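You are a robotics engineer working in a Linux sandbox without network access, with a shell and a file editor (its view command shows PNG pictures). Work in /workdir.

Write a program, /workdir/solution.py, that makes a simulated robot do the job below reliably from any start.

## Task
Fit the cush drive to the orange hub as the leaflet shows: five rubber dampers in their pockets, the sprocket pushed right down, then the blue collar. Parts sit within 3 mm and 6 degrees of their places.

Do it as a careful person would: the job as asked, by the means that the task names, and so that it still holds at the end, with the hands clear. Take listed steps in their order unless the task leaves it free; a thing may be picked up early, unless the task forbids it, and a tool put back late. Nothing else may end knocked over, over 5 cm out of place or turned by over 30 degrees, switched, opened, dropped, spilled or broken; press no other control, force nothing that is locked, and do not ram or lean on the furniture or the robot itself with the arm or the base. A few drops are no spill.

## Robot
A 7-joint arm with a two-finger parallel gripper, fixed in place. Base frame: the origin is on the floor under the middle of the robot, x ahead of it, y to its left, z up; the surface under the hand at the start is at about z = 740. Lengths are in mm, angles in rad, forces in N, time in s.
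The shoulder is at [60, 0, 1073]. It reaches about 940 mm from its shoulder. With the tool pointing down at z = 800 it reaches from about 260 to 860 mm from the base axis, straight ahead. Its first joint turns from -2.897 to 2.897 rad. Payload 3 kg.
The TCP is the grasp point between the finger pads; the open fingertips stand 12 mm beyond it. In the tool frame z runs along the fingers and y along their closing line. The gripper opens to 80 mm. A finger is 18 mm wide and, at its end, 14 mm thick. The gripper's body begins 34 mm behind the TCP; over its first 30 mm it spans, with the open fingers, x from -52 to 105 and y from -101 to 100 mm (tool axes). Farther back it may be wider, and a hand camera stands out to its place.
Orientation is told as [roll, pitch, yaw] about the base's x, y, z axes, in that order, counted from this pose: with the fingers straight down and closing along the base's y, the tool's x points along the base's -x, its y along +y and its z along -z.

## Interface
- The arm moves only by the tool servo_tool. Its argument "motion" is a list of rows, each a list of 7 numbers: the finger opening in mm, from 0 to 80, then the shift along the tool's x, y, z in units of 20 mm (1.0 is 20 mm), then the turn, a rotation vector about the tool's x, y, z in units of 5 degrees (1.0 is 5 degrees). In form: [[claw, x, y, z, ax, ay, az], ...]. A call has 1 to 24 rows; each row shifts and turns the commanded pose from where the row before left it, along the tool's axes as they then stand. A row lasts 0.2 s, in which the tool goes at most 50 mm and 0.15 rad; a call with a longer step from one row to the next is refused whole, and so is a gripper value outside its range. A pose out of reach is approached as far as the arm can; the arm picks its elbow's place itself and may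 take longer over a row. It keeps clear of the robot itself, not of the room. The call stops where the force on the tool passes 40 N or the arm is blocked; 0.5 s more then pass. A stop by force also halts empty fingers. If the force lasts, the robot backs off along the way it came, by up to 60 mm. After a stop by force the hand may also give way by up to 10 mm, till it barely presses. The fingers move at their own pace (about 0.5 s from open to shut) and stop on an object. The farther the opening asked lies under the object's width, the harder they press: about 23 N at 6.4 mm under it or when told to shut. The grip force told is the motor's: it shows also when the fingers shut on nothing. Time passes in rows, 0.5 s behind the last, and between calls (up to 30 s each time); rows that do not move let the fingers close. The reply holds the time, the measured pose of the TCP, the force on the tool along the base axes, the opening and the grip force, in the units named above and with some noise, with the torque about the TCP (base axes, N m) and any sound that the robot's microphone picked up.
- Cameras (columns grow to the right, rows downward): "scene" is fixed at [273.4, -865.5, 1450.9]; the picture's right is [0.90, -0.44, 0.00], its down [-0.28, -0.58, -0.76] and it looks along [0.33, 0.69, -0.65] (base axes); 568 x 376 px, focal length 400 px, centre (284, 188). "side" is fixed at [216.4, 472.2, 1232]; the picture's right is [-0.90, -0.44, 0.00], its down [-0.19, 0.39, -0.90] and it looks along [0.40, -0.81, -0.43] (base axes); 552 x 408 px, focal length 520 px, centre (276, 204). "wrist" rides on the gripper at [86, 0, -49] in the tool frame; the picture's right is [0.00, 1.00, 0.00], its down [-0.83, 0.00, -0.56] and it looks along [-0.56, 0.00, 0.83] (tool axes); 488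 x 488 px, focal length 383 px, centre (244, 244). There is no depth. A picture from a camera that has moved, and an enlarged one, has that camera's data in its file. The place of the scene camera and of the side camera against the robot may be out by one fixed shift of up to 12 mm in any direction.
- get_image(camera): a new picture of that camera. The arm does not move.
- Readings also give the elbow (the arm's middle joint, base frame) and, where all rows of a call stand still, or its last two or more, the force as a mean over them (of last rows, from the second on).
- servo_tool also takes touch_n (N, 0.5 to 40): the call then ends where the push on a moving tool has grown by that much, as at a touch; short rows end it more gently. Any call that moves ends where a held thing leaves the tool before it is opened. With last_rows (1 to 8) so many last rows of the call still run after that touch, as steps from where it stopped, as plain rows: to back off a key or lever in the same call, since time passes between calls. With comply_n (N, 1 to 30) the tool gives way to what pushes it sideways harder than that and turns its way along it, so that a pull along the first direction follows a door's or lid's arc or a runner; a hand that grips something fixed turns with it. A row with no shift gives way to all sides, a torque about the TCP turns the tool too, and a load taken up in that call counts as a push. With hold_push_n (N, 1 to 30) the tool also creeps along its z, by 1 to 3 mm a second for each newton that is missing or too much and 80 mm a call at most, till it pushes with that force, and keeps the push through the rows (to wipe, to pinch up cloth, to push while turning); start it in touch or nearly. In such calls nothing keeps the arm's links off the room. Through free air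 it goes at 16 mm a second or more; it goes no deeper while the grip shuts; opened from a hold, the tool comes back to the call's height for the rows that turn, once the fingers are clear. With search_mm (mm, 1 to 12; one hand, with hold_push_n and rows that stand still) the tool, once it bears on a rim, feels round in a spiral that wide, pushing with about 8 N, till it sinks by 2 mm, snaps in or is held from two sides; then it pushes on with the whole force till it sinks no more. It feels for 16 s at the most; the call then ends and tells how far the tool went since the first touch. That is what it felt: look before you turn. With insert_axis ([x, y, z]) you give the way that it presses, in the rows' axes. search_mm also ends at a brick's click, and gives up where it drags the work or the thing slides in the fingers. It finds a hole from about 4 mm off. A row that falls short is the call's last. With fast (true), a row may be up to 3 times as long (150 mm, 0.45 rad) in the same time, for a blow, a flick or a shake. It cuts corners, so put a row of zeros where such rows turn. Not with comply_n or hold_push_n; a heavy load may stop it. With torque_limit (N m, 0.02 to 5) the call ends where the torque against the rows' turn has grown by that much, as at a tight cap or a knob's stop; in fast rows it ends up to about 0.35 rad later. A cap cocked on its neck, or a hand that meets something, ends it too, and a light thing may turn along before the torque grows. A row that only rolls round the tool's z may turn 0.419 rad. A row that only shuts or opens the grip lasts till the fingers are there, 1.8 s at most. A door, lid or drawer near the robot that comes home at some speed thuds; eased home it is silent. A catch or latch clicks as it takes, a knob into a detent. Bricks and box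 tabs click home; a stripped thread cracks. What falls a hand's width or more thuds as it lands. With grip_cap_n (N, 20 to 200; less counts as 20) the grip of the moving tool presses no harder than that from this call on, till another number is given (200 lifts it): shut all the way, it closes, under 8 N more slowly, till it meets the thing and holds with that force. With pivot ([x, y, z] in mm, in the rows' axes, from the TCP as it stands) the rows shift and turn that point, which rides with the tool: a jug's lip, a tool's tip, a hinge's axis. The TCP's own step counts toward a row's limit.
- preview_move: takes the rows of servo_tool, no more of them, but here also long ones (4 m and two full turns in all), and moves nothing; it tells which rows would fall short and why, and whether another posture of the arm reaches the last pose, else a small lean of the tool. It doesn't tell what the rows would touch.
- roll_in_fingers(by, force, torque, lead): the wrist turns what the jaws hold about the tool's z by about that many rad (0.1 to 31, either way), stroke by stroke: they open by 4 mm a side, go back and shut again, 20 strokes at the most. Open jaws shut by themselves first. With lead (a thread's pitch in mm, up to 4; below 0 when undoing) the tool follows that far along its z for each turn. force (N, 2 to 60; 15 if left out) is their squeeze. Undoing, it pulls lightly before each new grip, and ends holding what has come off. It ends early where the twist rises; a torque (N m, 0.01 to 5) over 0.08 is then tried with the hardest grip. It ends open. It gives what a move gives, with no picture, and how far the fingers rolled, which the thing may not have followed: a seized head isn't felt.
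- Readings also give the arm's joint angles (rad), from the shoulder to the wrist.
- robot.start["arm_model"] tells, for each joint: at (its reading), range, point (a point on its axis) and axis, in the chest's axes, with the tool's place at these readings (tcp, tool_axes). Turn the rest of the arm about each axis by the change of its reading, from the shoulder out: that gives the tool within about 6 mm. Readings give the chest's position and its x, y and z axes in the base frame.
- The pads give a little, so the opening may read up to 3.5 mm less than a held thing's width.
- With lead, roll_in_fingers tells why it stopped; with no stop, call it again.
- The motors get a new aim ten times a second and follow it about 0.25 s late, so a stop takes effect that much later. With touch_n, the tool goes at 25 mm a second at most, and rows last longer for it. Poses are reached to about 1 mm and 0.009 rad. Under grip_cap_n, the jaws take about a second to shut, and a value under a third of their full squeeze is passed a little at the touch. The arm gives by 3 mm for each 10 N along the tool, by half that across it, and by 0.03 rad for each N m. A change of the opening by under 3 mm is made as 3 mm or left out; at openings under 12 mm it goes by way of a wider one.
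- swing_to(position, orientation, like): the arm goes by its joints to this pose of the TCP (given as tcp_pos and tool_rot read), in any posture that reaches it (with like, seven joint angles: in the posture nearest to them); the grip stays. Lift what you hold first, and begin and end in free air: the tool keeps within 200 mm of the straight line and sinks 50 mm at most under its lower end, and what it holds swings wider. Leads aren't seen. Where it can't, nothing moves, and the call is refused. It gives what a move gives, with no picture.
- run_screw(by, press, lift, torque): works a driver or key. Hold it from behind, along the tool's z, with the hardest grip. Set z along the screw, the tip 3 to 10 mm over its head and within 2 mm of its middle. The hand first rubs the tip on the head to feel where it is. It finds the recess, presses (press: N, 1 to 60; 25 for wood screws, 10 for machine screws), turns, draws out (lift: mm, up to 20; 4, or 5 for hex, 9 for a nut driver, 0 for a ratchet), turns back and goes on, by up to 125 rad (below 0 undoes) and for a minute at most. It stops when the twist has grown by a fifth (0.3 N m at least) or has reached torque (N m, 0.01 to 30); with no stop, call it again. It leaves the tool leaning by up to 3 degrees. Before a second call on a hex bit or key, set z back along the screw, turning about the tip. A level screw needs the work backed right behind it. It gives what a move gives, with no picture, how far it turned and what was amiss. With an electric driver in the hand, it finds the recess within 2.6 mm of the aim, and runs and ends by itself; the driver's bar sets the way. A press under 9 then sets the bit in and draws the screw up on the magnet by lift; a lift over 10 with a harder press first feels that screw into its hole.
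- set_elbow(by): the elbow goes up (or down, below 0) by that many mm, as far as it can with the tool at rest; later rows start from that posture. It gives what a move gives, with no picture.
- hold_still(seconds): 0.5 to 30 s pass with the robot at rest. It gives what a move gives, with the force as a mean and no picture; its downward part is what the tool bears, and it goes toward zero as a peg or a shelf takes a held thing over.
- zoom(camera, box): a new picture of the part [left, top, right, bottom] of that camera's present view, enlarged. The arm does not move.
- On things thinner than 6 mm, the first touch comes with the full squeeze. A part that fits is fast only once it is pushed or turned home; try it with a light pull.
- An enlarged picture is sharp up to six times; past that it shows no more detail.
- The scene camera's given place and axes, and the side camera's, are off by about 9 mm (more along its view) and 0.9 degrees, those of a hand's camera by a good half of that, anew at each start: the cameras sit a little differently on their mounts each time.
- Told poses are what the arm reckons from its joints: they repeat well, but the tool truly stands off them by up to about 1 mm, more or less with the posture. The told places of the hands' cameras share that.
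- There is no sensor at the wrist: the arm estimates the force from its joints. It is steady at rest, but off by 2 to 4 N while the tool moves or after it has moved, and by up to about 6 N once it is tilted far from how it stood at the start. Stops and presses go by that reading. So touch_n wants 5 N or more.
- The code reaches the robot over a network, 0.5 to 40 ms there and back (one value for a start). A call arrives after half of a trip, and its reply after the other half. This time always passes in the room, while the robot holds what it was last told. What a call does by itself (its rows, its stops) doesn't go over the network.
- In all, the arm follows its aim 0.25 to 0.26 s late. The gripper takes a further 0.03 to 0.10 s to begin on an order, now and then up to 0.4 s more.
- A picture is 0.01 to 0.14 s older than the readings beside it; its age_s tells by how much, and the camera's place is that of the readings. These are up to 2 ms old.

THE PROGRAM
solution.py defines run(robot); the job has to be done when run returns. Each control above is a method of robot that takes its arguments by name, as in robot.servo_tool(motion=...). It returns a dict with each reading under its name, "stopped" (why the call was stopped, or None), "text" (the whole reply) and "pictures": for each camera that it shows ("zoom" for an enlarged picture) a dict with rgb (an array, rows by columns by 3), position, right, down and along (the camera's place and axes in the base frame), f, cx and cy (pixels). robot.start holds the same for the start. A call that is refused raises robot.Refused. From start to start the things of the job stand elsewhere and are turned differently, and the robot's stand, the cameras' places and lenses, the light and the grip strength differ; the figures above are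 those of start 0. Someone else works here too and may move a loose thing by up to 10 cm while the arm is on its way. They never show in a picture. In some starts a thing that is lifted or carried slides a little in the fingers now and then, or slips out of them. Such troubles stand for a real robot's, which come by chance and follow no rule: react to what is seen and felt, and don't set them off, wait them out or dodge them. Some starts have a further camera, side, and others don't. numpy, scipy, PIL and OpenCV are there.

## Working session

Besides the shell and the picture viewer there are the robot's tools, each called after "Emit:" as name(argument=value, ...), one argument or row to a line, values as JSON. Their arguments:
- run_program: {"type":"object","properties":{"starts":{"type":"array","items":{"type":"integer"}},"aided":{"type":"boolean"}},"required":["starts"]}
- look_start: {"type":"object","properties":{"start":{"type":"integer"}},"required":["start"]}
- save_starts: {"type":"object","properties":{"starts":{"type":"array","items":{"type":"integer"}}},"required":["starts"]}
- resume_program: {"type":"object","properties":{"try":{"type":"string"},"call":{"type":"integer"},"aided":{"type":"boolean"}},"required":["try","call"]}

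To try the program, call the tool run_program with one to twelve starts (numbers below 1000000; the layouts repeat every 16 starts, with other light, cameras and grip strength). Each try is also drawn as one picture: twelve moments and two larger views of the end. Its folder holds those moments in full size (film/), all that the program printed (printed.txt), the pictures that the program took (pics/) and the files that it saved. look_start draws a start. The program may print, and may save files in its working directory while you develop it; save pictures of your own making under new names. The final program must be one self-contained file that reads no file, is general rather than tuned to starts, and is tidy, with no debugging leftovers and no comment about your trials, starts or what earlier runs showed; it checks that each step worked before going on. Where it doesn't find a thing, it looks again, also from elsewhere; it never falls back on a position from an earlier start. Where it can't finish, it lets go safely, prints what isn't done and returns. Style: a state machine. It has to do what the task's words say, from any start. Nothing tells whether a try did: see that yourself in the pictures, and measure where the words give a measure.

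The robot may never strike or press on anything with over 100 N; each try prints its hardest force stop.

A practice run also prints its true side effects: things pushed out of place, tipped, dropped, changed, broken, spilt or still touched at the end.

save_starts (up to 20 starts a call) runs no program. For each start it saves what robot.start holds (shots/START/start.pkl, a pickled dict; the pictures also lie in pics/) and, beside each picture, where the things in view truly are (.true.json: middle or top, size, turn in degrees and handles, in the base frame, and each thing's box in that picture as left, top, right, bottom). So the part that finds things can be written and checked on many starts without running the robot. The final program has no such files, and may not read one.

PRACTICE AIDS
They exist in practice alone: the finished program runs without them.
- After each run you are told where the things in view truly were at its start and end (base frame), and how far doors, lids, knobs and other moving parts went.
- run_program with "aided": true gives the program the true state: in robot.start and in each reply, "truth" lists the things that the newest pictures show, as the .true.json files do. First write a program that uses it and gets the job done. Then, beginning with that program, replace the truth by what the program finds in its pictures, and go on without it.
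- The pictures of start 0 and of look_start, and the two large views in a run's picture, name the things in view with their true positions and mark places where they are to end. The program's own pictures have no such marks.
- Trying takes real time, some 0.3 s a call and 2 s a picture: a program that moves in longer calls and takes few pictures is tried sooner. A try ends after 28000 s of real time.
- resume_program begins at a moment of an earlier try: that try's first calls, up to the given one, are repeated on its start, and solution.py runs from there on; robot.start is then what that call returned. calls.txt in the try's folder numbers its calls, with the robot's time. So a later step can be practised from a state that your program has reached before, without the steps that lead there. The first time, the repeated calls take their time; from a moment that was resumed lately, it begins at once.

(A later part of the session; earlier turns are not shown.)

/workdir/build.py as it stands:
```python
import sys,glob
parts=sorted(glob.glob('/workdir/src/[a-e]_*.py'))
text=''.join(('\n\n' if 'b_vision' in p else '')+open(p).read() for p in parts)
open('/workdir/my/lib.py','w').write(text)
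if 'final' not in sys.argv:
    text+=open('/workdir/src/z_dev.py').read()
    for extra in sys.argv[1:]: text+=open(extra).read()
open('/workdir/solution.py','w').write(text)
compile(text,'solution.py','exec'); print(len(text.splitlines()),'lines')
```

```bash
cd /workdir; cat src/c_arm.py src/d_bench.py
```

```text
# ----------------------------------------------------------------------- arm

SHOULDER = np.array([60.0, 0.0, 1073.0])
UPPER_ARM, FOREARM, FOREARM_KINK = 326.6, 392.8, 0.2117
HAND_LENGTH, WRIST_OFFSET = 207.0, 88.0
TWIST_MIDDLE, TWIST_SPAN = 0.785, 2.862
ROWS_PER_CALL = 24


class Blocked(Exception):
    """The arm was stopped on its way, or has no clear way."""


class Dropped(Exception):
    """The part is no longer between the fingers."""


def azimuth_of(point):
    return heading(point - SHOULDER)


def radius_of(point):
    return norm((point - SHOULDER)[:2])


def around_shoulder(azimuth, radius, z):
    return circle(radius, z, [azimuth], SHOULDER)[0]


def posture(tool):
    """The arm's stretch, its wrist's downward bend and sideways swing, and the hand's twist, with the elbow up."""
    along = tool[:3, 2]
    flange = tool[:3, 3] - HAND_LENGTH * along - SHOULDER
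    across = outward = unit(np.cross(along, np.cross(UP, flange)))
    for _ in range(3):
        wrist = flange - WRIST_OFFSET * across
        stretch = norm(wrist)
        cosine = (stretch ** 2 + FOREARM ** 2 - UPPER_ARM ** 2) / (2 * stretch * FOREARM)
        dip = np.arccos(np.clip(cosine, -1, 1)) + FOREARM_KINK - np.arcsin(wrist[2] / stretch)
        forearm = np.append(np.cos(dip) * unit(wrist[:2]), -np.sin(dip))
        bend = np.arcsin(forearm @ outward)
        sideways = forearm - (forearm @ along) * along - np.sin(bend) * outward
        across = unit(sideways + max(np.sin(bend), 0.3) * outward)
    twist = np.arctan2(-across @ tool[:3, 1], -across @ tool[:3, 0])
    return stretch, bend, np.arccos(min(1, across @ outward)), TWIST_MIDDLE + wrapped(twist - TWIST_MIDDLE)


def effort(tool):
    """Zero where the arm holds this pose with ease, infinite where it cannot."""
    stretch, bend, swing, twist = posture(tool)
    if not 290 < stretch < 708 or bend < -0.3 or (bend < 0.2 and swing > 0.7):
        return np.inf
    strains = [(stretch - 670) / 25, (0.5 - bend) / 0.15, (swing - 0.8) / 0.2,
               (abs(twist - TWIST_MIDDLE) - TWIST_SPAN + 0.15) / 0.2]
    return np.square(np.maximum(strains, 0)).sum()


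def station_of(tool, twist=None):
    """Azimuth, radius, height, yaw past the azimuth, pitch and roll; the yaw runs on with the hand's twist."""
    roll, pitch, yaw = Rotation.from_matrix((tool @ FINGERS_DOWN)[:3, :3]).as_euler("xyz")
    azimuth, twist = azimuth_of(tool[:3, 3]), posture(tool)[3] if twist is None else twist
    return np.array([azimuth, radius_of(tool[:3, 3]), tool[2, 3],
                     twist + wrapped(yaw - azimuth - twist), pitch, roll])


def tool_at(station):
    return pose(around_shoulder(*station[:3]), station[0] + station[3], *station[4:]) @ FINGERS_DOWN


def sweep(stations, step):
    """Tool poses through the stations, no more than step apart."""
    poses = []
    for start, end in zip(stations, stations[1:]):
        change = end - start
        way = norm([change[0] * max(start[1], end[1]), *change[1:3]])
        turn = max(abs(change[0] + change[3]), abs(change[3])) + norm(change[4:])
        count = int(np.ceil(max(way / step, turn / min(0.14, 0.004 * step)) - 1e-6))
        poses += [tool_at(start + change * (k + 1) / count) for k in range(count)]
    return poses


class Arm:
    """Moves the tool to poses, and keeps track of its aim and of what it holds."""

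    def __init__(self, robot):
        self.robot, self.reading = robot, robot.start
        self.aim = self.tool
        self.claw = 80.0
        self.mount = CAMERA_MOUNT
        self.held_width = None

    @property
    def tool(self):
        return pose(self.reading["tcp_pos"], *self.reading["tool_rot"][::-1]) @ FINGERS_DOWN

    @property
    def opening(self):
        return self.reading["opening"]

    @property
    def station(self):
        return station_of(self.aim, -self.reading["joint angles"][6])

    def follow(self, poses, **options):
        """Runs through the poses; tells whether it got to the last."""
        for first in range(0, len(poses), ROWS_PER_CALL):
            chunk = poses[first:first + ROWS_PER_CALL]
            steps = [inv(start) @ end for start, end in zip([self.aim] + chunk, chunk)]
            rows = [np.r_[self.claw, step[:3, 3] / 20, twist_between(np.eye(4), step)[3:] / np.radians(5)]
                    for step in steps]
            self.reading = self.robot.servo_tool(motion=np.array(rows).tolist(), **options)
            error = twist_between(chunk[-1], self.tool)
            on_aim = not self.reading["stopped"] and norm(error[:3]) < 1.8 and norm(error[3:]) < 0.02
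            self.aim = nudged(chunk[-1], 0.3 * error) if on_aim else self.tool
            if self.held_width and self.opening < self.held_width - 9:
                self.held_width = None
                raise Dropped
            if self.reading["stopped"]:
                return False
        return True

    def line(self, target, step=20.0, **options):
        """Goes straight to the target; tells whether it got there."""
        twist = twist_between(self.aim, target)
        count = int(max(norm(twist[:3]) / step, norm(twist[3:]) / 0.08)) + 1
        return self.follow([nudged(self.aim, twist * (k + 1) / count) for k in range(count)], **options)

    def move(self, target, step=20.0):
        if not self.line(target, step):
            raise Blocked

    def rise(self, height, step=20.0):
        self.move(raised(self.aim, height), step)

    def raise_elbow(self):
        """Turning the hand far swings the elbow out; this brings it back over the line to the wrist."""
        elbow = np.array(self.reading["elbow"]) - SHOULDER
        flange = placed(self.tool, (0, 0, -HAND_LENGTH)) - SHOULDER
        twist = self.reading["joint angles"][6] + TWIST_MIDDLE
        if abs(elbow @ unit(np.cross(UP, flange))) > 70 and abs(twist) < TWIST_SPAN - 0.3:
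            self.reading = self.robot.set_elbow(by=150)

    def set_claw(self, opening):
        self.held_width = None
        if opening != self.claw:
            self.claw = opening
            self.follow([self.aim])

    def take_hold(self, width):
        """Shuts the fingers; tells whether something of that width is between them."""
        self.set_claw(0)
        if width - 7 < self.opening < width + 2.5:
            self.held_width = width
        return self.held_width is not None

    def push(self, force, direction, seconds):
        axis = self.aim[:3, :3].T @ direction
        self.follow([self.aim] * round(seconds / 0.2), hold_push_n=force, insert_axis=axis.tolist())
        self.aim = pressed = self.tool
        self.line(shifted(pressed, -15 * direction), 5)
        return pressed

    def look(self):
        self.reading = self.robot.hold_still(seconds=0.5)
        view = View(self.robot.get_image(camera="wrist")["pictures"]["wrist"], self.tool, self.opening)
        view.camera = self.tool @ self.mount
        return view

    def fixed_views(self):
        cameras = [name for name in self.robot.start["pictures"] if name != "wrist"]
        return [View(self.robot.get_image(camera=name)["pictures"][name]) for name in cameras]

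    def viewpoint(self, point, yaw, distance, lean=0.0, side=0.0):
        """The tool pose that puts the point that far before the camera, and that far to its side."""
        tool = hand_pose((0, 0, 0), yaw, lean)
        return shifted(tool, point - placed(tool @ self.mount, (side, 0, distance)))


# --------------------------------------------------------------------- bench

ROUGH_BENCH_LEVEL = 740.0
HOVER = 70.0
DETOUR_COST = 8.0
GATE = Hub.axle_height + 14
LEANS = np.radians(np.arange(-50, 36, 5))
# Turns of the hand off a grip's line, about the upright and about the level: the part follows as it is squeezed.
SKEWS = ((0, 0), (0.25, 0), (-0.25, 0), (0, 0.2), (0, -0.2))


@dataclass
class Plan:
    """Take the part with the tool there; it then goes to a seat (direct), or aside for a better grip."""
    part: Part
    grip: Grip
    tool: np.ndarray
    way_out: np.ndarray
    hold: np.ndarray
    direct: bool

    def backed(self, distance):
        return shifted(self.tool, distance * self.way_out)


@dataclass
class Rest:
    """A way to put a held part down: which way is down for the tool, and the regrips still needed after it."""
    cost: float
    down: np.ndarray
    regrips: int


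def cheapest(ratings):
    """A rating yields costs that add up, and then returns its choice; gives the cheapest choice, or None."""
    heap = [(0.0, k, rating) for k, rating in enumerate(ratings)]
    while heap:
        total, k, rating = heapq.heappop(heap)
        try:
            total += next(rating)
        except StopIteration as end:
            return end.value
        if total < np.inf:
            heapq.heappush(heap, (total, k, rating))
    return None


def required(condition):
    return 0.0 if condition else np.inf


def best_rest(shape, hold, opening):
    """The best rest for a part held like this, or None. Let go a little askew, it tips onto the nearest face."""
    corners, along, best = placed(hold, part_skin(shape)), np.array([0, 0, 1]), None
    for (face, regrips), askew in itertools.product(shape.rests, (0, 0.15, 0.3, 0.45)):
        down, cost = hold[:3, :3] @ face, 40 * regrips + 20 * askew
        if down[2] > 0 and (best is None or cost < best.cost):
            down = unit(down + np.tan(askew) * unit(along - down[2] * down))
            lowest = (corners @ down).max()
            if (HAND_CORNERS @ down).max() < lowest - 6 and (fingertips(opening) @ down).max() < lowest + 4:
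                best = Rest(cost, down, regrips)
    return best


class Bench:
    """What is known of the things on the bench, and the ways between them."""

    def __init__(self):
        self.hub = self.plate = self.leaflet = None
        self.loose, self.fitted, self.surveys = [], [], []
        self.failed_grips, self.detour_cost = [], DETOUR_COST

    @property
    def level(self):
        return ROUGH_BENCH_LEVEL if self.hub is None else self.hub[2, 3] - HUB.height

    def missing(self, shape):
        return shape.count - sum(part.shape is shape for part in self.fitted)

    def unseen(self, shape):
        return sum(part.shape is shape for part in self.loose) < self.missing(shape)

    def free_seats(self, shape):
        taken = [part.frame[:3, 3] for part in self.fitted if part.shape is shape]
        return [seat for seat in shape.seats(self.hub) if all(norm(seat[:3, 3] - spot) > 20 for spot in taken)]

    def fixed_bodies(self):
        fixtures = ((self.hub, HUB.body + [HUB.axle]), (self.plate, PLATE), (self.leaflet, [LEAFLET]))
        bodies = [(frame, solid) for frame, solids in fixtures if frame is not None for solid in solids]
        return bodies + bodies_of(self.fitted)

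    def bodies(self):
        return self.fixed_bodies() + bodies_of(self.loose)

    def look_alikes(self, shape):
        """The known bodies that may show the colour of this shape."""
        return [(frame, solid) for frame, solid in self.bodies()
                if solid not in HUB.body + SPROCKET.solids and (shape is COLLAR or solid not in PLATE)
                and (shape is DAMPER or solid not in DAMPER.solids + [HUB.axle])]

    def clearance(self, tools, skin, limit=12.0, bodies=None):
        """The least gap, up to limit, between the skin at these tool poses and anything else."""
        points = np.vstack([placed(tool, skin) for tool in tools])
        low, high = points.min(0) - limit, points.max(0) + limit
        gap = min(limit, points[:, 2].min() - self.level)
        for frame, solid in self.bodies() if bodies is None else bodies:
            corners = placed(frame, solid.corners)
            if (corners.max(0) > low).all() and (corners.min(0) < high).all():
                gap = min(gap, solid.distance(placed(inv(frame), points), limit))
        return gap

    def note(self, view):
        """Brings the list of loose parts up to date with a picture, and gives those found in it."""
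        fallen = [part for part in self.loose if part.examined]
        clear, before = view.clear(self.fixed_bodies() + bodies_of(fallen)), self.loose
        self.loose = [part for part in fallen if not colour_share(view, part, view.clear()) < 0.3]
        for shape in (shape for shape in (DAMPER, SPROCKET, COLLAR) if self.missing(shape)):
            found = [part for part in find_parts(view, shape, self.level, clear) if radius_of(part.middle) < 1000]
            for part in (part for part in before if part.shape is shape and part not in fallen):
                again = [other for other in found if norm(other.middle - part.middle) < 30]
                if again and again[0].seen_from > 1.5 * part.seen_from and colour_share(view, part, clear) > 0.85:
                    found.remove(again[0])
                elif again or colour_share(view, part, clear) < 0.4:
                    continue
                self.loose.append(part)
            self.loose += found
        return [part for part in self.loose if part not in before]

    def strays(self, view, shape):
        """Guesses of parts, where patches of this shape's colour belong to nothing known; the largest first."""
        colour = view.colours[shape.colour] & view.clear(self.look_alikes(shape))
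        on_hub = view.cover([(self.hub, HUB.body[0])] + bodies_of(self.fitted))
        found = []
        for blob, pixel in blobs(cv2.morphologyEx(colour.astype(np.uint8), cv2.MORPH_OPEN, np.ones((4, 4))), 40):
            level = self.level + HUB.height * (on_hub[blob].mean() > 0.5)
            guess = Part(shape, pose(view.point(pixel, level + shape.middle[2]) - shape.middle))
            share = blob.sum() / max(1, view.cover(guess.bodies).sum())
            if 0.15 < share < 2.5 and norm(guess.middle - view.eye) < 600 and 300 < radius_of(guess.middle) < 950:
                found.append((share, guess))
        return [guess for _, guess in sorted(found, key=lambda item: -item[0])]

    def route(self, start, target, skin, step):
        """Poses from the station start to the target: up, across as low as is clear, and down."""
        end = station_of(target)
        if effort(target) == np.inf or self.clearance([target], skin) < 0:
            return None
        for lift, tuck in sorted(itertools.product(range(0, 330, 30), (0, 60, 160)), key=sum):
            top, outmost = min(start[2], end[2]) + lift, max(start[1], end[1]) - tuck
            stations = [start, start.copy(), start.copy(), end.copy(), end.copy(), end]
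            for station in stations[1:5]:
                station[2] = max(station[2], top)
            for station in stations[2:4]:
                station[1] = min(station[1], outmost)
            across = sweep(stations[1:5], 30)
            if all(effort(tool) < np.inf and self.clearance([tool], skin) >= 12 for tool in across):
                return sweep(stations, step)
        return None

    def gate_over(self, seat):
        return self.hub[2, 3] + GATE - seat[2, 3]

    def rate_seat(self, shape, seat, hold, opening):
        """The hand must reach the seat, and have room to bring the part in far enough to let it go."""
        tool = seat @ inv(hold)
        cost = max(effort(raised(tool, 10)), effort(raised(tool, self.gate_over(seat))))
        yield cost
        way = [raised(tool, shape.fitting.release + up) for up in (-1, 30)]
        yield required(self.clearance(way, HAND_SKIN) > 4 and self.clearance(way, hand_skin(opening)) > 0)
        return cost, seat

    def best_seat(self, shape, hold, opening):
        ratings = (self.rate_seat(shape, seat, hold, opening) for seat in self.free_seats(shape))
        return cheapest(ratings) or (np.inf, None)

    def rate_grip(self, station, part, grip, axis, lean, skew):
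        shape = part.shape
        yield ((lean - shape.lean) / 0.25) ** 2 + 30 * norm(skew) + 0.3 * (not grip.fits)
        point, yaw, roll = placed(part.frame, grip.point), heading(axis) - np.pi / 2, np.arcsin(axis[2])
        tool = hand_pose(point, yaw + skew[0], lean, roll + skew[1])
        lift = max(0, self.level + 2.5 - placed(tool, fingertips(grip.opening))[:, 2].min())
        tool, hold = raised(tool, lift), inv(raised(hand_pose(point, yaw, lean, roll), lift)) @ part.frame
        yield effort(tool) + required(lift < 8)
        change = station_of(tool) - station
        yield 0.25 * abs(change[3]) + 0.3 * (abs(change[3]) > 0.1) + 0.002 * norm([change[0] * station[1], change[1]])
        yield 20 * sum(alike(tool, other, 15, 0.2) for other in self.failed_grips)
        seat_cost = np.inf
        if grip.fits and not any(skew) and (shape is not DAMPER or hold[0, 0] > 0.92):
            seat_cost = self.best_seat(shape, hold, grip.opening)[0]
        direct = seat_cost < np.inf
        if direct:
            yield min(seat_cost, DETOUR_COST)
        else:
            yield self.detour_cost
            rest = best_rest(shape, hold, grip.opening)
            yield rest.cost if rest else np.inf
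        ways_out = (unit(UP - tool[2, 1] * tool[:3, 1]), -tool[:3, 2])
        cost, plan = cheapest(self.rate_way(station, Plan(part, grip, tool, way_out, hold, direct))
                              for way_out in ways_out) or (np.inf, None)
        yield cost
        return plan

    def rate_way(self, station, plan):
        """The way down to a grip, and out again with the part, costs more the tighter it is."""
        cost = effort(plan.backed(HOVER)) / 4
        yield cost + required(self.clearance([plan.tool], HAND_CORNERS) > 4)
        way = [plan.backed(back) for back in (0, 12, 25, 45, HOVER)]
        gap, wide = self.clearance(way, hand_skin(plan.grip.opening), 4.5), self.clearance(way, HAND_SKIN)
        others = self.fixed_bodies() + bodies_of(part for part in self.loose if part is not plan.part)
        rub = -self.clearance(way[2:], placed(plan.hold, part_skin(plan.part.shape)), 0, others)
        tightness = 0.5 * (4.5 - gap) + 0.25 * (12 - wide) + rub
        yield tightness + required(gap > 1.8 and wide > 4)
        yield required(self.route(station, way[-1], hand_skin(80), 40) is not None)
        return cost + tightness, plan

    def plan(self, shape, station):
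        """The cheapest way to take one of the loose parts of this shape, or None."""
        lines = [(part, grip, side * part.frame[:3, :3] @ grip.axis)
                 for part in self.loose if part.shape is shape for grip in shape.grips for side in (1, -1)]
        return cheapest(self.rate_grip(station, part, grip, axis, lean, skew)
                        for part, grip, axis in lines if abs(axis[2]) < 0.7 for lean in LEANS for skew in SKEWS)

    def open_spots(self, near):
        """Places on the bare bench, with costs that favour room, easy reach and a short way from near."""
        for turn, radius in itertools.product(np.arange(-0.8, 0.81, 0.1), range(380, 731, 50)):
            spot = around_shoulder(azimuth_of(self.hub[:3, 3]) + turn, radius, self.level)
            if max(view.sample(view.colours["wood"], spot + circle(75)).mean() for view in self.surveys) > 0.75:
                room = min(solid.distance(placed(inv(frame), [spot + 10 * UP]), 150) for frame, solid in self.bodies())
                yield (150 - room) / 15 + abs(radius - 580) / 100 + norm(spot - near) / 400, spot

    def rate_spot(self, station, shape, hold, opening, rest, cost, spot, yaw):
        """A part goes down turned to suit the next grip; one that must be turned further, side on to the arm."""
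        yield cost + 3 * abs(np.cos(yaw)) * (rest.regrips > 0)
        pitch, roll = -np.arcsin(rest.down[0]), np.arctan2(-rest.down[1], rest.down[2])
        tool = pose(spot, azimuth_of(spot) + yaw, pitch, roll) @ FINGERS_DOWN
        skin = np.vstack([hand_skin(opening), placed(hold, part_skin(shape))])
        tool = raised(tool, self.level - placed(tool, skin)[:, 2].min())
        yield effort(tool)
        if shape is DAMPER and not rest.regrips:
            yield abs(wrapped(heading(-(tool @ hold)[:3, 0]) - azimuth_of(spot) + 0.25))
        way = [raised(tool, up) for up in (1, 30, 60)]
        yield required(self.clearance(way, HAND_SKIN) > 5 and self.clearance(way, skin) > 0.5)
        yield required(self.route(station, way[1], skin, 30) is not None)
        return tool

    def spot_aside(self, station, shape, hold, opening, rest):
        """The tool pose that puts the held part down in that rest, or None."""
        return cheapest(self.rate_spot(station, shape, hold, opening, rest, cost, spot, yaw)
                        for cost, spot in self.open_spots(tool_at(station)[:3, 3]) for yaw in np.arange(-2, 3.6, 0.25))
```

```bash
cd /workdir; cat src/e_job.py src/z_dev.py; cat my/dbg.py my/ed.py
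```

```text
# ----------------------------------------------------------------------- job

ORDER = (DAMPER, SPROCKET, COLLAR)
STATE_LIMIT = 600
# Yaw past the hub's azimuth, distance, lean and sideways offset of the views that calibrate the camera.
CALIBRATION_VIEWS = ((0.0, 240, 0.0, 0), (-1.3, 250, -0.2, 60), (0.3, 280, -0.35, -60),
                     (1.5, 230, 0.17, 40), (2.9, 250, -0.15, -40))
# Yaws past its azimuth from which a fallen part is looked at.
EXAMINING_YAWS = (-1.6, -0.3, 1.0, 2.2, 3.3)
# Where a part is tried about its seat, in turn, if it does not go in: x, y and yaw.
FEEL_OFFSETS = ((0, 0, 0), (0, 0, 0), (-1.2, 0, 0), (1.2, 0, 0), (0, 1.2, 0.02), (0, -1.2, -0.02))


class Job:
    """The state machine: each state is a method that returns the next state."""

    def __init__(self, robot):
        self.arm, self.bench = Arm(robot), Bench()
        self.plan = self.hold = self.seat = self.guess = None
        self.lookouts, self.bare_spots, self.push_ends = [], [], []
        self.tries = Counter()

    def run(self):
        state = self.find_hub
        for _ in range(STATE_LIMIT):
            try:
                state = state()
            except Dropped:
                state = self.after_drop
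            except Blocked:
                state = self.back_off
            if state is None:
                return
        self.give_up()

    # -- helpers

    @property
    def shape(self):
        """The kind of part whose turn it is."""
        return next((shape for shape in ORDER if self.bench.missing(shape)), None)

    def tried(self, what, limit):
        """Counts a try at something for the part in turn; tells whether that is over the limit."""
        self.tries[what] += 1
        return self.tries[what] > limit

    def way_to(self, target):
        if self.hold is None:
            return self.bench.route(self.arm.station, target, hand_skin(80), 40)
        skin = np.vstack([hand_skin(self.plan.grip.opening), placed(self.hold, part_skin(self.shape))])
        return self.bench.route(self.arm.station, target, skin, 30)

    def travel(self, way):
        if way is None or not self.arm.follow(way):
            raise Blocked
        self.arm.raise_elbow()

    def look_from(self, *tools):
        """A picture from the first of these poses that the arm can get to, or None."""
        for tool in tools:
            way = self.way_to(tool)
            if way is not None:
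                self.travel(way)
                return self.arm.look()
        return None

    def overview(self, azimuth):
        return hand_pose(around_shoulder(azimuth, 420, self.bench.level + 380), azimuth)

    def views_of(self, spot, yaw, distance, leans):
        tools = [self.arm.viewpoint(spot, azimuth_of(spot) + yaw, distance, lean) for lean in leans]
        return [tool for tool in tools if effort(tool) < 12]

    def plan_search(self, near):
        """Lists where to look: at that place, over the whole bench, then all round the hub."""
        centre = np.append(self.bench.hub[:2, 3], self.bench.level)
        spots = [np.append(near[:2], centre[2]), *(centre + circle(170, 0, 6))]
        close = [self.views_of(spot, 0, 360, (-0.4, -0.2, 0, 0.2)) for spot in spots]
        wide = [[self.overview(azimuth_of(centre) + turn)] for turn in (0, -0.45, 0.45, 0.9, -0.9)]
        self.lookouts, self.bare_spots = close[:1] + wide + close[1:], []

    def measure_hold(self):
        """Finds how the part sits between the fingers; gives the picture if it shows that."""
        view, shape = self.arm.look(), self.shape
        clear = view.clear(bodies_of(part for part in self.bench.fitted + self.bench.loose if part.shape is shape))
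        fit = fit_held(view, shape, self.plan.grip, self.hold, clear)
        if fit.support < 0.62:
            return None
        self.hold = inv(view.tool) @ fit.frame
        return view

    def let_go(self):
        self.hold = None
        self.arm.set_claw(self.plan.grip.opening)

    def carry_aside(self):
        """Brings the held part over the open bench; gives the rest that it will take there."""
        arm, opening = self.arm, self.plan.grip.opening
        rest = best_rest(self.shape, self.hold, opening) or Rest(0, -arm.tool[2, :3], 1)
        tool = self.bench.spot_aside(arm.station, self.shape, self.hold, opening, rest)
        self.travel(None if tool is None else self.way_to(raised(tool, 30)))
        return rest

    def put_down(self):
        """Lowers the held part till it touches, and lets go; gives its pose."""
        arm = self.arm
        lowest = placed(arm.aim @ self.hold, part_skin(self.shape))[:, 2].min()
        arm.line(raised(arm.aim, self.bench.level - 5 - lowest), 4, touch_n=6)
        frame = arm.tool @ self.hold
        self.let_go()
        arm.rise(50)
        return frame

    # -- states

    def find_hub(self):
        top = ROUGH_BENCH_LEVEL + HUB.height
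        hints = [azimuth_of(spot) for view in self.arm.fixed_views()
                 for spot in hub_candidates(view, top) if radius_of(spot) < 900]
        here = self.arm.station[0]
        for azimuth in hints[:2] + sorted(np.arange(-2.0, 2.1, 0.5), key=lambda a: abs(a - here)):
            view = self.look_from(self.overview(azimuth))
            for spot in hub_candidates(view, top) if view else []:
                fit = fit_hub(view, spot)
                if fit.support > 0.5 and fit.visible > 0.7:
                    self.bench.hub = fit.frame
                    self.bench.surveys = [view]
                    return self.survey
        return self.give_up

    def survey(self):
        bench = self.bench
        for turn in (-0.45, 0.45):
            view = self.look_from(self.overview(azimuth_of(bench.hub[:3, 3]) + turn))
            bench.surveys += [view] if view else []
        bench.plate = find_plate(bench.surveys, bench.hub, bench.level)
        bench.leaflet = find_leaflet(bench.surveys, bench.hub, bench.level)
        return self.calibrate

    def calibrate(self):
        """Views of the hub from all round give its place and the hand camera's true mount."""
        bench, arm = self.bench, self.arm
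        centre, views, fits = bench.hub[:3, 3], [], []
        for yaw, distance, lean, side in CALIBRATION_VIEWS:
            yaw += azimuth_of(centre) + 0.2 * self.tries["calibrate"]
            view = self.look_from(arm.viewpoint(centre, yaw, distance, lean, side))
            fit = fit_hub(view, centre) if view else Fit(None)
            if fit.support > 0.5:
                views.append(view)
                fits.append(fit)
        hub, mount, error = calibrate(views, fits) if len(views) > 3 else (None, None, np.inf)
        if error > 0.7 + 0.3 * self.tries["calibrate"]:
            return self.give_up if self.tried("calibrate", 3) else self.calibrate
        bench.hub, arm.mount = hub, mount
        for view in bench.surveys + views:
            view.camera = view.tool @ mount
        bench.plate = find_plate(bench.surveys, hub, bench.level)
        bench.leaflet = find_leaflet(bench.surveys + views, hub, bench.level)
        for view in bench.surveys + views:
            bench.note(view)
        self.plan_search(centre)
        return self.choose

    def choose(self):
        bench = self.bench
        if self.shape is None:
            return self.finish
        if bench.unseen(self.shape) and self.lookouts:
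            return self.search
        self.plan = bench.plan(self.shape, self.arm.station)
        if self.plan:
            return self.approach
        if self.tried("search", 2):
            return self.give_up
        bench.loose = [part for part in bench.loose if part.shape is not self.shape]
        self.plan_search(bench.hub[:3, 3])
        return self.search

    def search(self):
        """Looks from the next place for parts that are not accounted for."""
        bench = self.bench
        self.arm.claw = 80
        view = self.look_from(*self.lookouts.pop(0))
        if view:
            bench.note(view)
            for guess in bench.strays(view, self.shape) if bench.unseen(self.shape) else []:
                if all(norm((guess.middle - spot)[:2]) > 60 for spot in self.bare_spots):
                    self.guess = guess
                    return self.examine
        return self.choose

    def examine(self):
        """Looks at a fallen part from several sides, to find how it lies."""
        bench, shape, spot = self.bench, self.shape, self.guess.middle
        self.arm.claw = 80
        views = [self.look_from(*self.views_of(spot, yaw, 250, (0.1, -0.1, -0.3, -0.5))) for yaw in EXAMINING_YAWS]
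        views = [view for view in views if view]
        fit = Fit(None)
        if len(views) > 1:
            fit = fit_fallen(views, self.guess, bench.level, bench.bodies(), bench.look_alikes(shape))
        if fit.support < 0.55 or fit.visible < 0.15:
            self.bare_spots.append(spot)
            return self.choose
        self.seat = next((seat for seat in bench.free_seats(shape) if alike(fit.frame, seat, 14, 0.35)), None)
        if self.seat is not None and not self.tried("push in", 2):
            return self.press
        bench.loose.append(Part(shape, fit.frame, examined=True))
        return self.choose

    def approach(self):
        """Hovers over the part and looks again, since it may have been moved."""
        bench, arm = self.bench, self.arm
        if self.tried("approach", 40):
            return self.give_up
        arm.claw = self.plan.grip.opening
        self.travel(self.way_to(self.plan.backed(HOVER)))
        known, spot = len(bench.loose), self.plan.part.middle
        found = bench.note(arm.look())
        plan = bench.plan(self.shape, arm.station)
        if plan is None or (len(bench.loose) < known and bench.unseen(self.shape)):
            self.plan_search(spot)
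            return self.choose
        self.plan, part = plan, plan.part
        if not alike(arm.aim, plan.backed(HOVER), 20, 0.3):
            return self.approach
        if part.examined or (part in found and part.seen_from < 230 and part.support > 0.75):
            self.tries["unclear"] = 0
            return self.grasp
        if not self.tried("unclear", 1):
            return self.approach
        bench.loose.remove(part)
        self.guess = part
        return self.examine

    def grasp(self):
        bench, arm, plan = self.bench, self.arm, self.plan
        arm.claw = plan.grip.opening
        arm.move(plan.backed(HOVER - 10))
        arm.move(plan.backed(35))
        held = arm.line(plan.tool, 4, touch_n=8) and arm.take_hold(plan.grip.width)
        bench.loose.remove(plan.part)
        self.plan_search(plan.part.middle)
        if not held:
            bench.failed_grips.append(plan.tool)
            self.let_go()
            arm.move(plan.backed(HOVER))
            bench.note(arm.look())
            return self.choose
        self.hold = inv(arm.tool) @ plan.tool @ plan.hold
        arm.move(plan.backed(40), 12)
        self.measure_hold()
        return self.carry if plan.direct else self.set_aside

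    def set_aside(self):
        """Puts the part down on the open bench, where it can be taken with a better grip."""
        bench, shape = self.bench, self.shape
        if self.tried("set aside", 12):
            return self.give_up
        rest, before = self.carry_aside(), self.hold
        if self.measure_hold() and not alike(before, self.hold, 10, 0.2):
            return self.set_aside
        part = Part(shape, self.put_down())
        bench.detour_cost += DETOUR_COST
        self.plan_search(part.middle)
        if rest.regrips:
            self.guess = part
            return self.examine
        bench.loose.append(Part(shape, pose(np.append(part.middle[:2], bench.level), heading(part.frame[:3, 0]))))
        return self.choose

    def carry(self):
        """Brings the part over its seat, and lines it up by a picture that shows it with the hub."""
        bench, shape, before = self.bench, self.shape, self.hold
        self.seat = bench.best_seat(shape, self.hold, self.plan.grip.opening)[1]
        if self.seat is None or not self.plan.direct or self.tried("carry", 9):
            self.tries["carry"] = 0
            return self.set_aside
        self.travel(self.way_to(raised(self.seat, bench.gate_over(self.seat)) @ inv(self.hold)))
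        view = self.measure_hold()
        if view is None:
            return self.set_aside
        if not alike(before, self.hold, 3, 0.08):
            return self.carry
        clear = view.clear(bodies_of([Part(shape, view.tool @ self.hold), *bench.fitted]), 5)
        fit = refine({view: FAR * clear}, HUB, bench.hub, (0.5, 0.5, 0.1, 1e-4, 1e-4, 0.002), (4, 2, 2))
        if fit.support > 0.5:
            self.seat = fit.frame @ inv(bench.hub) @ self.seat
        return self.insert

    def insert(self):
        """Lowers the part as far as the fingers have room, and lets go once it is well in."""
        arm, shape = self.arm, self.shape
        x, y, yaw = FEEL_OFFSETS[self.tries["insert"] % len(FEEL_OFFSETS)]
        if self.tried("insert", 20):
            return self.give_up
        fitting, seated = shape.fitting, self.seat @ pose((x, y, 0), yaw) @ inv(self.hold)
        skin = hand_skin(self.plan.grip.opening)
        lowest = next((up for up in np.arange(0, fitting.release, 0.5)
                       if self.bench.clearance([raised(seated, up)], skin) > 1), fitting.release - 1)
        arm.move(raised(seated, self.bench.gate_over(self.seat) - 4))
        arm.move(raised(seated, fitting.mouth + 6), 15)
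        arm.line(raised(seated, lowest), 3, touch_n=fitting.touch)
        if arm.tool[2, 3] - seated[2, 3] > fitting.release:
            arm.move(raised(seated, self.bench.gate_over(self.seat)), 12)
            return self.carry
        top = placed(arm.tool @ self.hold, part_skin(shape))[:, 2].max()
        self.let_go()
        arm.rise(max(5, top + 5 - placed(arm.tool, skin)[:, 2].min()), 10)
        return self.press

    def press(self):
        """Pushes the part home with the fingertips; where they stop tells whether it is seated."""
        arm, shape = self.arm, self.shape
        spot, tips = placed(self.seat, shape.fitting.push_point), fingertips(shape.fitting.push_opening)
        tool = hand_pose(spot, heading(-self.seat[:3, 0] if shape is DAMPER else -arm.aim[:3, 0]), shape.lean)
        tool = tool @ pose((0, 0, PAD_MIDDLE[2] - FINGERTIP))
        tool = raised(tool, spot[2] - placed(tool, tips)[:, 2].min())
        if norm((arm.aim - tool)[:3, 3]) > 50:
            self.travel(self.way_to(raised(tool, 30)))
        arm.set_claw(shape.fitting.push_opening)
        arm.move(raised(tool, max(15, placed(arm.aim, tips)[:, 2].min() - spot[2])))
        home, tolerance = (np.median(self.push_ends), 1.8) if self.push_ends else (0.0, 2.5)
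        for force in (20, 28):
            met = not arm.line(raised(tool, -6), 3, touch_n=7)
            end = (arm.push(force, -UP, 2.4) if met else arm.tool)[2, 3] - tool[2, 3]
            if end < home + tolerance:
                break
        arm.move(raised(tool, max(end, 0) + 20), 10)
        arm.claw = 80
        arm.move(raised(tool, GATE + 10))
        if abs(end - home) > tolerance:
            self.guess = Part(shape, raised(self.seat, end - home))
            return self.examine
        self.push_ends.append(end)
        return self.inspect

    def inspect(self):
        """A look at the hub confirms that the part stayed in its seat."""
        bench, view, part = self.bench, self.arm.look(), Part(self.shape, self.seat)
        if not colour_share(view, part, view.clear()) < 0.2:
            bench.fitted.append(part)
            bench.failed_grips, bench.detour_cost = [], DETOUR_COST
            self.tries.clear()
        bench.note(view)
        self.plan_search(part.middle)
        return self.choose

    def after_drop(self):
        self.plan_search(self.arm.tool[:3, 3])
        self.hold = None
        self.arm.rise(25)
        self.arm.claw = 80
        self.arm.rise(35)
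        return self.choose

    def back_off(self):
        if self.tried("back off", 6):
            return self.give_up
        self.arm.line(raised(self.arm.aim, 50))
        if self.hold is not None:
            return self.carry
        if self.plan:
            self.bench.failed_grips.append(self.plan.tool)
        return self.find_hub if self.arm.mount is CAMERA_MOUNT else self.choose

    def finish(self):
        self.arm.line(raised(self.arm.aim, 60))
        print("The cush drive is fitted.")

    def give_up(self):
        for step in (self.carry_aside, self.put_down):
            with suppress(Blocked, Dropped):
                if self.arm.held_width:
                    step()
        self.arm.held_width = None
        self.arm.line(raised(self.arm.aim, 60))
        left = [f"{self.bench.missing(shape)} x {shape.name}" for shape in ORDER if self.bench.missing(shape)]
        print("Not fitted:", ", ".join(left))


def run(robot):
    Job(robot).run()


# ================================================================ development recorder
import pickle, time, traceback, functools, builtins
np.set_printoptions(precision=1, suppress=True, linewidth=200)
DEV = {"log": [], "n": 0, "truth": None, "job": None, "text": [], "notes": []}
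def log(*a): DEV["text"].append(" ".join(str(x) for x in a))
def note(*a): log("!!", *a); DEV["notes"].append(" ".join(str(x) for x in a))

def _mid(fr, shape): return placed(fr, shape.middle if shape is not SPROCKET else (0, 0, 28))
def _desc(fr, shape=None):
    p = fr[:3, 3] if shape is None else _mid(fr, shape)
    return "%s y%.1f t%.1f" % (p, np.degrees(heading(fr[:3, 0])), np.degrees(tilt_of(fr)))

def _truth(fr, shape):
    th = [t for t in (DEV["truth"] or []) if shape.name in t["name"]]
    if not th: return ""
    b = min(th, key=lambda t: norm(np.array(t["centre"]) - _mid(fr, shape)))
    return " | true %s y%s t%s" % (b["centre"], b["yaw"], b["tilt"])

class Spy:
    def __init__(self, robot):
        self._r = robot; self.start = robot.start; self.Refused = robot.Refused
    def __getattr__(self, name):
        f = getattr(self._r, name)
        def g(**k):
            if name == "servo_tool" and "tamper" in DEV: k = DEV["tamper"](self, k)
            r = f(**k); DEV["n"] += 1
            if "truth" in r and name == "get_image": DEV["truth"] = r["truth"] if isinstance(r["truth"], list) else None
            if name == "servo_tool":
                opts = {a: b for a, b in k.items() if a != "motion"}
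                snd = [l for l in r["text"].split("\n") if "sound" in l or "heard" in l]
                if opts or r["stopped"] or snd or DEV.get("verbose"):
                    log("      #%d t%.0f %drows %s -> %s F%s o%.1f g%.0f %s %s" % (DEV["n"], r["t"], len(k["motion"]), {a: b for a, b in opts.items() if a != "insert_axis"}, r["tcp_pos"], r["contact_force"], r["opening"], r["gripper_force"], "touch" if "as much as" in (r["stopped"] or "") else (r["stopped"] or "")[:200], snd or ""))
            if name == "get_image":
                job = DEV["job"]
                DEV["log"].append(dict(n=DEV["n"], state=DEV.get("state"), camera=k["camera"], picture=r["pictures"][k["camera"]], tool=job.arm.tool, opening=job.arm.opening, truth=DEV["truth"], mount=job.arm.mount, hold=job.hold, hub=job.bench.hub, guess=job.guess and (job.guess.shape.name, job.guess.frame),
                    fitted=[(p.shape.name, p.frame) for p in job.bench.fitted], loose=[(p.shape.name, p.frame, p.examined) for p in job.bench.loose], leaflet=job.bench.leaflet, plate=job.bench.plate, grip=job.plan and (job.plan.part.shape.name, job.plan.part.shape.grips.index(job.plan.grip))))
            return r
        return g

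def _state(name):
    f = getattr(Job, name)
    @functools.wraps(f)
    def g(self):
        last = DEV.get("state"); DEV["state"] = name; t = time.process_time()
        r = self.arm.reading
        if name != "choose": log("[%s] #%d t%.0f j3=%.2f j5=%.2f j6=%.2f j7=%.2f o%.1f" % (name, DEV["n"], r["t"], *np.array(r["joint angles"])[[2, 4, 5, 6]], r["opening"]))
        if name in ("after_drop", "back_off", "give_up"): note("%s@%s#%d" % (name, last, DEV["n"]), self.shape and self.shape.name, "z%.0f" % r["tcp_pos"][2], "hub%.0f" % (norm(np.array(r["tcp_pos"][:2]) - self.bench.hub[:2, 3]) if self.bench.hub is not None else -1))
        DEV["counts"][name] += 1
        out = f(self)
        if name == "calibrate" or (name == "search" and not self.bench.unseen(self.shape)):
            log("   hub", _desc(self.bench.hub), "mount", twist_between(CAMERA_MOUNT, self.arm.mount) * [1, 1, 1, 1e3, 1e3, 1e3], "leaflet", None if self.bench.leaflet is None else _desc(self.bench.leaflet))
            for p in self.bench.loose: log("     ", p.shape.name, _desc(p.frame, p.shape), "from %.0f sup%.2f" % (p.seen_from, p.support))
        if name in ("choose", "approach") and self.plan and self.shape and out.__name__ in ("approach", "grasp", "examine"):
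            p = self.plan; s = station_of(p.tool)
            log("   plan", p.part.shape.name, _desc(p.part.frame, p.part.shape) + (_truth(p.part.frame, p.part.shape) if name == "approach" else ""), "sup%.2f" % p.part.support, "grip", p.part.shape.grips.index(p.grip), "direct" if p.direct else "aside", "r%.0f yaw%.2f lean%.0f roll%.0f eff%.1f" % (s[1], s[3], -np.degrees(s[4]), np.degrees(s[5]), effort(p.tool)), "cpu%.1f" % (time.process_time() - t))
        if name == "press": log("   ends", np.array(self.push_ends))
        if name == "grasp" and out.__name__ == "choose": note("missed#%d" % DEV["n"], self.shape.name)
        if name == "insert" and out.__name__ == "carry": note("noinsert#%d" % DEV["n"], self.shape.name)
        if name == "press" and out.__name__ != "inspect": note("notseated#%d" % DEV["n"], self.shape.name)
        if name == "carry" and out.__name__ == "set_aside": note("carry->aside#%d" % DEV["n"], self.shape.name)
        return out
    setattr(Job, name, g)

for _n in [n for n in vars(Job) if n in "find_hub survey calibrate choose search examine approach grasp set_aside carry insert press inspect take_out after_drop back_off finish give_up shove".split()]: _state(_n)

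def _wrap(name, after):
    f = globals()[name]
    def g(*a, **k):
        out = f(*a, **k); after(out, *a, **k); return out
    globals()[name] = g

def _held(o, view, shape, grip, hold, *a):
    d = twist_between(hold, inv(view.tool) @ o.frame) * [1, 1, 1, 57.3, 57.3, 57.3]
    log("   held sup%.2f vis%.2f" % (o.support, o.visible), _desc(o.frame, shape) + _truth(o.frame, shape), "d", d)
    if o.support < 0.72 or norm(d[:3]) > 2.5 or norm(d[3:]) > 3: note("held#%d %s sup%.2f d%.0fmm %.0fdeg" % (DEV["n"], shape.name[0], o.support, norm(d[:3]), norm(d[3:])))
_wrap("fit_held", _held)
_wrap("fit_fallen", lambda o, views, guess, *a: note("fallen#%d %s %dv sup%.2f vis%.2f" % (DEV["n"], guess.shape.name[0], len(views), o.support, o.visible), _desc(o.frame, guess.shape) + _truth(o.frame, guess.shape)))
_wrap("calibrate", lambda o, *a: (note if o[2] > 0.45 or abs(o[0][2, 3] - 824) > 1 else log)("calibration error %.2f z%.1f" % (o[2], o[0][2, 3])))
_wrap("colour_share", lambda o, view, part, *a: DEV.get("state") == "inspect" and part.frame[2, 3] > 790 and (note if not o > 0.35 else log)("   share %.2f" % o))
_wrap("refine", lambda o, d, shape, start, *a: DEV.get("state") == "carry" and shape is HUB and o.support and log("   hub refit sup%.2f vis%.2f" % (o.support, o.visible), twist_between(start, o.frame) * [1, 1, 1, 57.3, 57.3, 57.3]))

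def run(robot):
    spy = Spy(robot); job = DEV["job"] = Job(spy); DEV["n"] = 0; DEV["counts"] = Counter()
    for k in ("log", "text", "notes"): DEV[k].clear()
    t = time.time()
    try:
        DEV.get("main", Job.run)(job)
    except Exception:
        print(traceback.format_exc()[-700:])
    finally:
        print("; ".join(DEV["notes"])[:900])
        print({k: DEV["counts"][k] for k in ("search", "examine", "set_aside")}, "real %.0f" % (time.time() - t))
        open("log.txt", "w").write("\n".join(DEV["text"]) + "\n")
        pickle.dump(DEV["log"], open("log.pkl", "wb"))
import sys,pickle,glob
sys.path.insert(0,'/workdir/my')
from lib import *
import lib
from PIL import Image
np.set_printoptions(precision=2,suppress=True,linewidth=200)
SH={s.name:s for s in (DAMPER,SPROCKET,COLLAR)}
def load(run,start=None):
    return pickle.load(open(glob.glob(f'/workdir/runs/{int(run):03d}_start{"*" if start is None else start}')[0]+'/log.pkl','rb'))
def view_of(e,mount=None):
    if e['camera']!='wrist': return View(e['picture'])
    v=View(e['picture'],e['tool'],e['opening']); v.camera=e['tool']@(e['mount'] if mount is None else mount); return v
def bench_of(e):
    b=Bench(); b.hub,b.plate,b.leaflet=e['hub'],e['plate'],e['leaflet']
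    b.fitted=[Part(SH[n],f) for n,f in e['fitted']]; b.loose=[Part(SH[l[0]],l[1],400,1,len(l)>2 and l[2]) for l in e['loose']]; return b
def canvas(e,s=2,gamma=1):
    im=(255*(e['picture']['rgb']/255.)**gamma).astype(np.uint8)
    return cv2.resize(im,None,fx=s,fy=s,interpolation=cv2.INTER_CUBIC)
def dots(im,px,s,col,r=1):
    for p in px:
        if np.isfinite(p).all() and abs(p).max()<5000: cv2.circle(im,tuple(int(c) for c in np.round(((p+.5)*s-.5)*4)),r*4,col,-1,cv2.LINE_AA,2)
def draw(im,v,shape,frame,s,fit=None):
    ed=shape.edges(v,frame); dots(im,v.project(placed(frame,ed.points)),s,(0,255,0))
    if fit is not None and fit.matches:
        m=fit.matches.get(v)
        if m: bad=abs(v.misfit(frame,m))>.8; dots(im,m[1][bad],s,(255,0,0))
def sheet(ims,cols,f='/workdir/my/a.png'):
    h=max(i.shape[0] for i in ims); w=max(i.shape[1] for i in ims)
    S=np.zeros((h*((len(ims)+cols-1)//cols),w*cols,3),np.uint8)
    for k,i in enumerate(ims): S[k//cols*h:k//cols*h+i.shape[0],k%cols*w:k%cols*w+i.shape[1]]=i
    Image.fromarray(S).save(f)
def label(im,t): cv2.putText(im,str(t),(4,16),0,0.55,(255,0,255),2); return im
def sub(f,*pairs):
    p='/workdir/src/'+f if '/' not in f else f; s=open(p).read()
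    for a,b in zip(pairs[::2],pairs[1::2]):
        assert s.count(a)==1,(s.count(a),a)
        s=s.replace(a,b)
    open(p,'w').write(s)
```

```bash
cd /workdir; python3 build.py
```

```text
1740 lines
```

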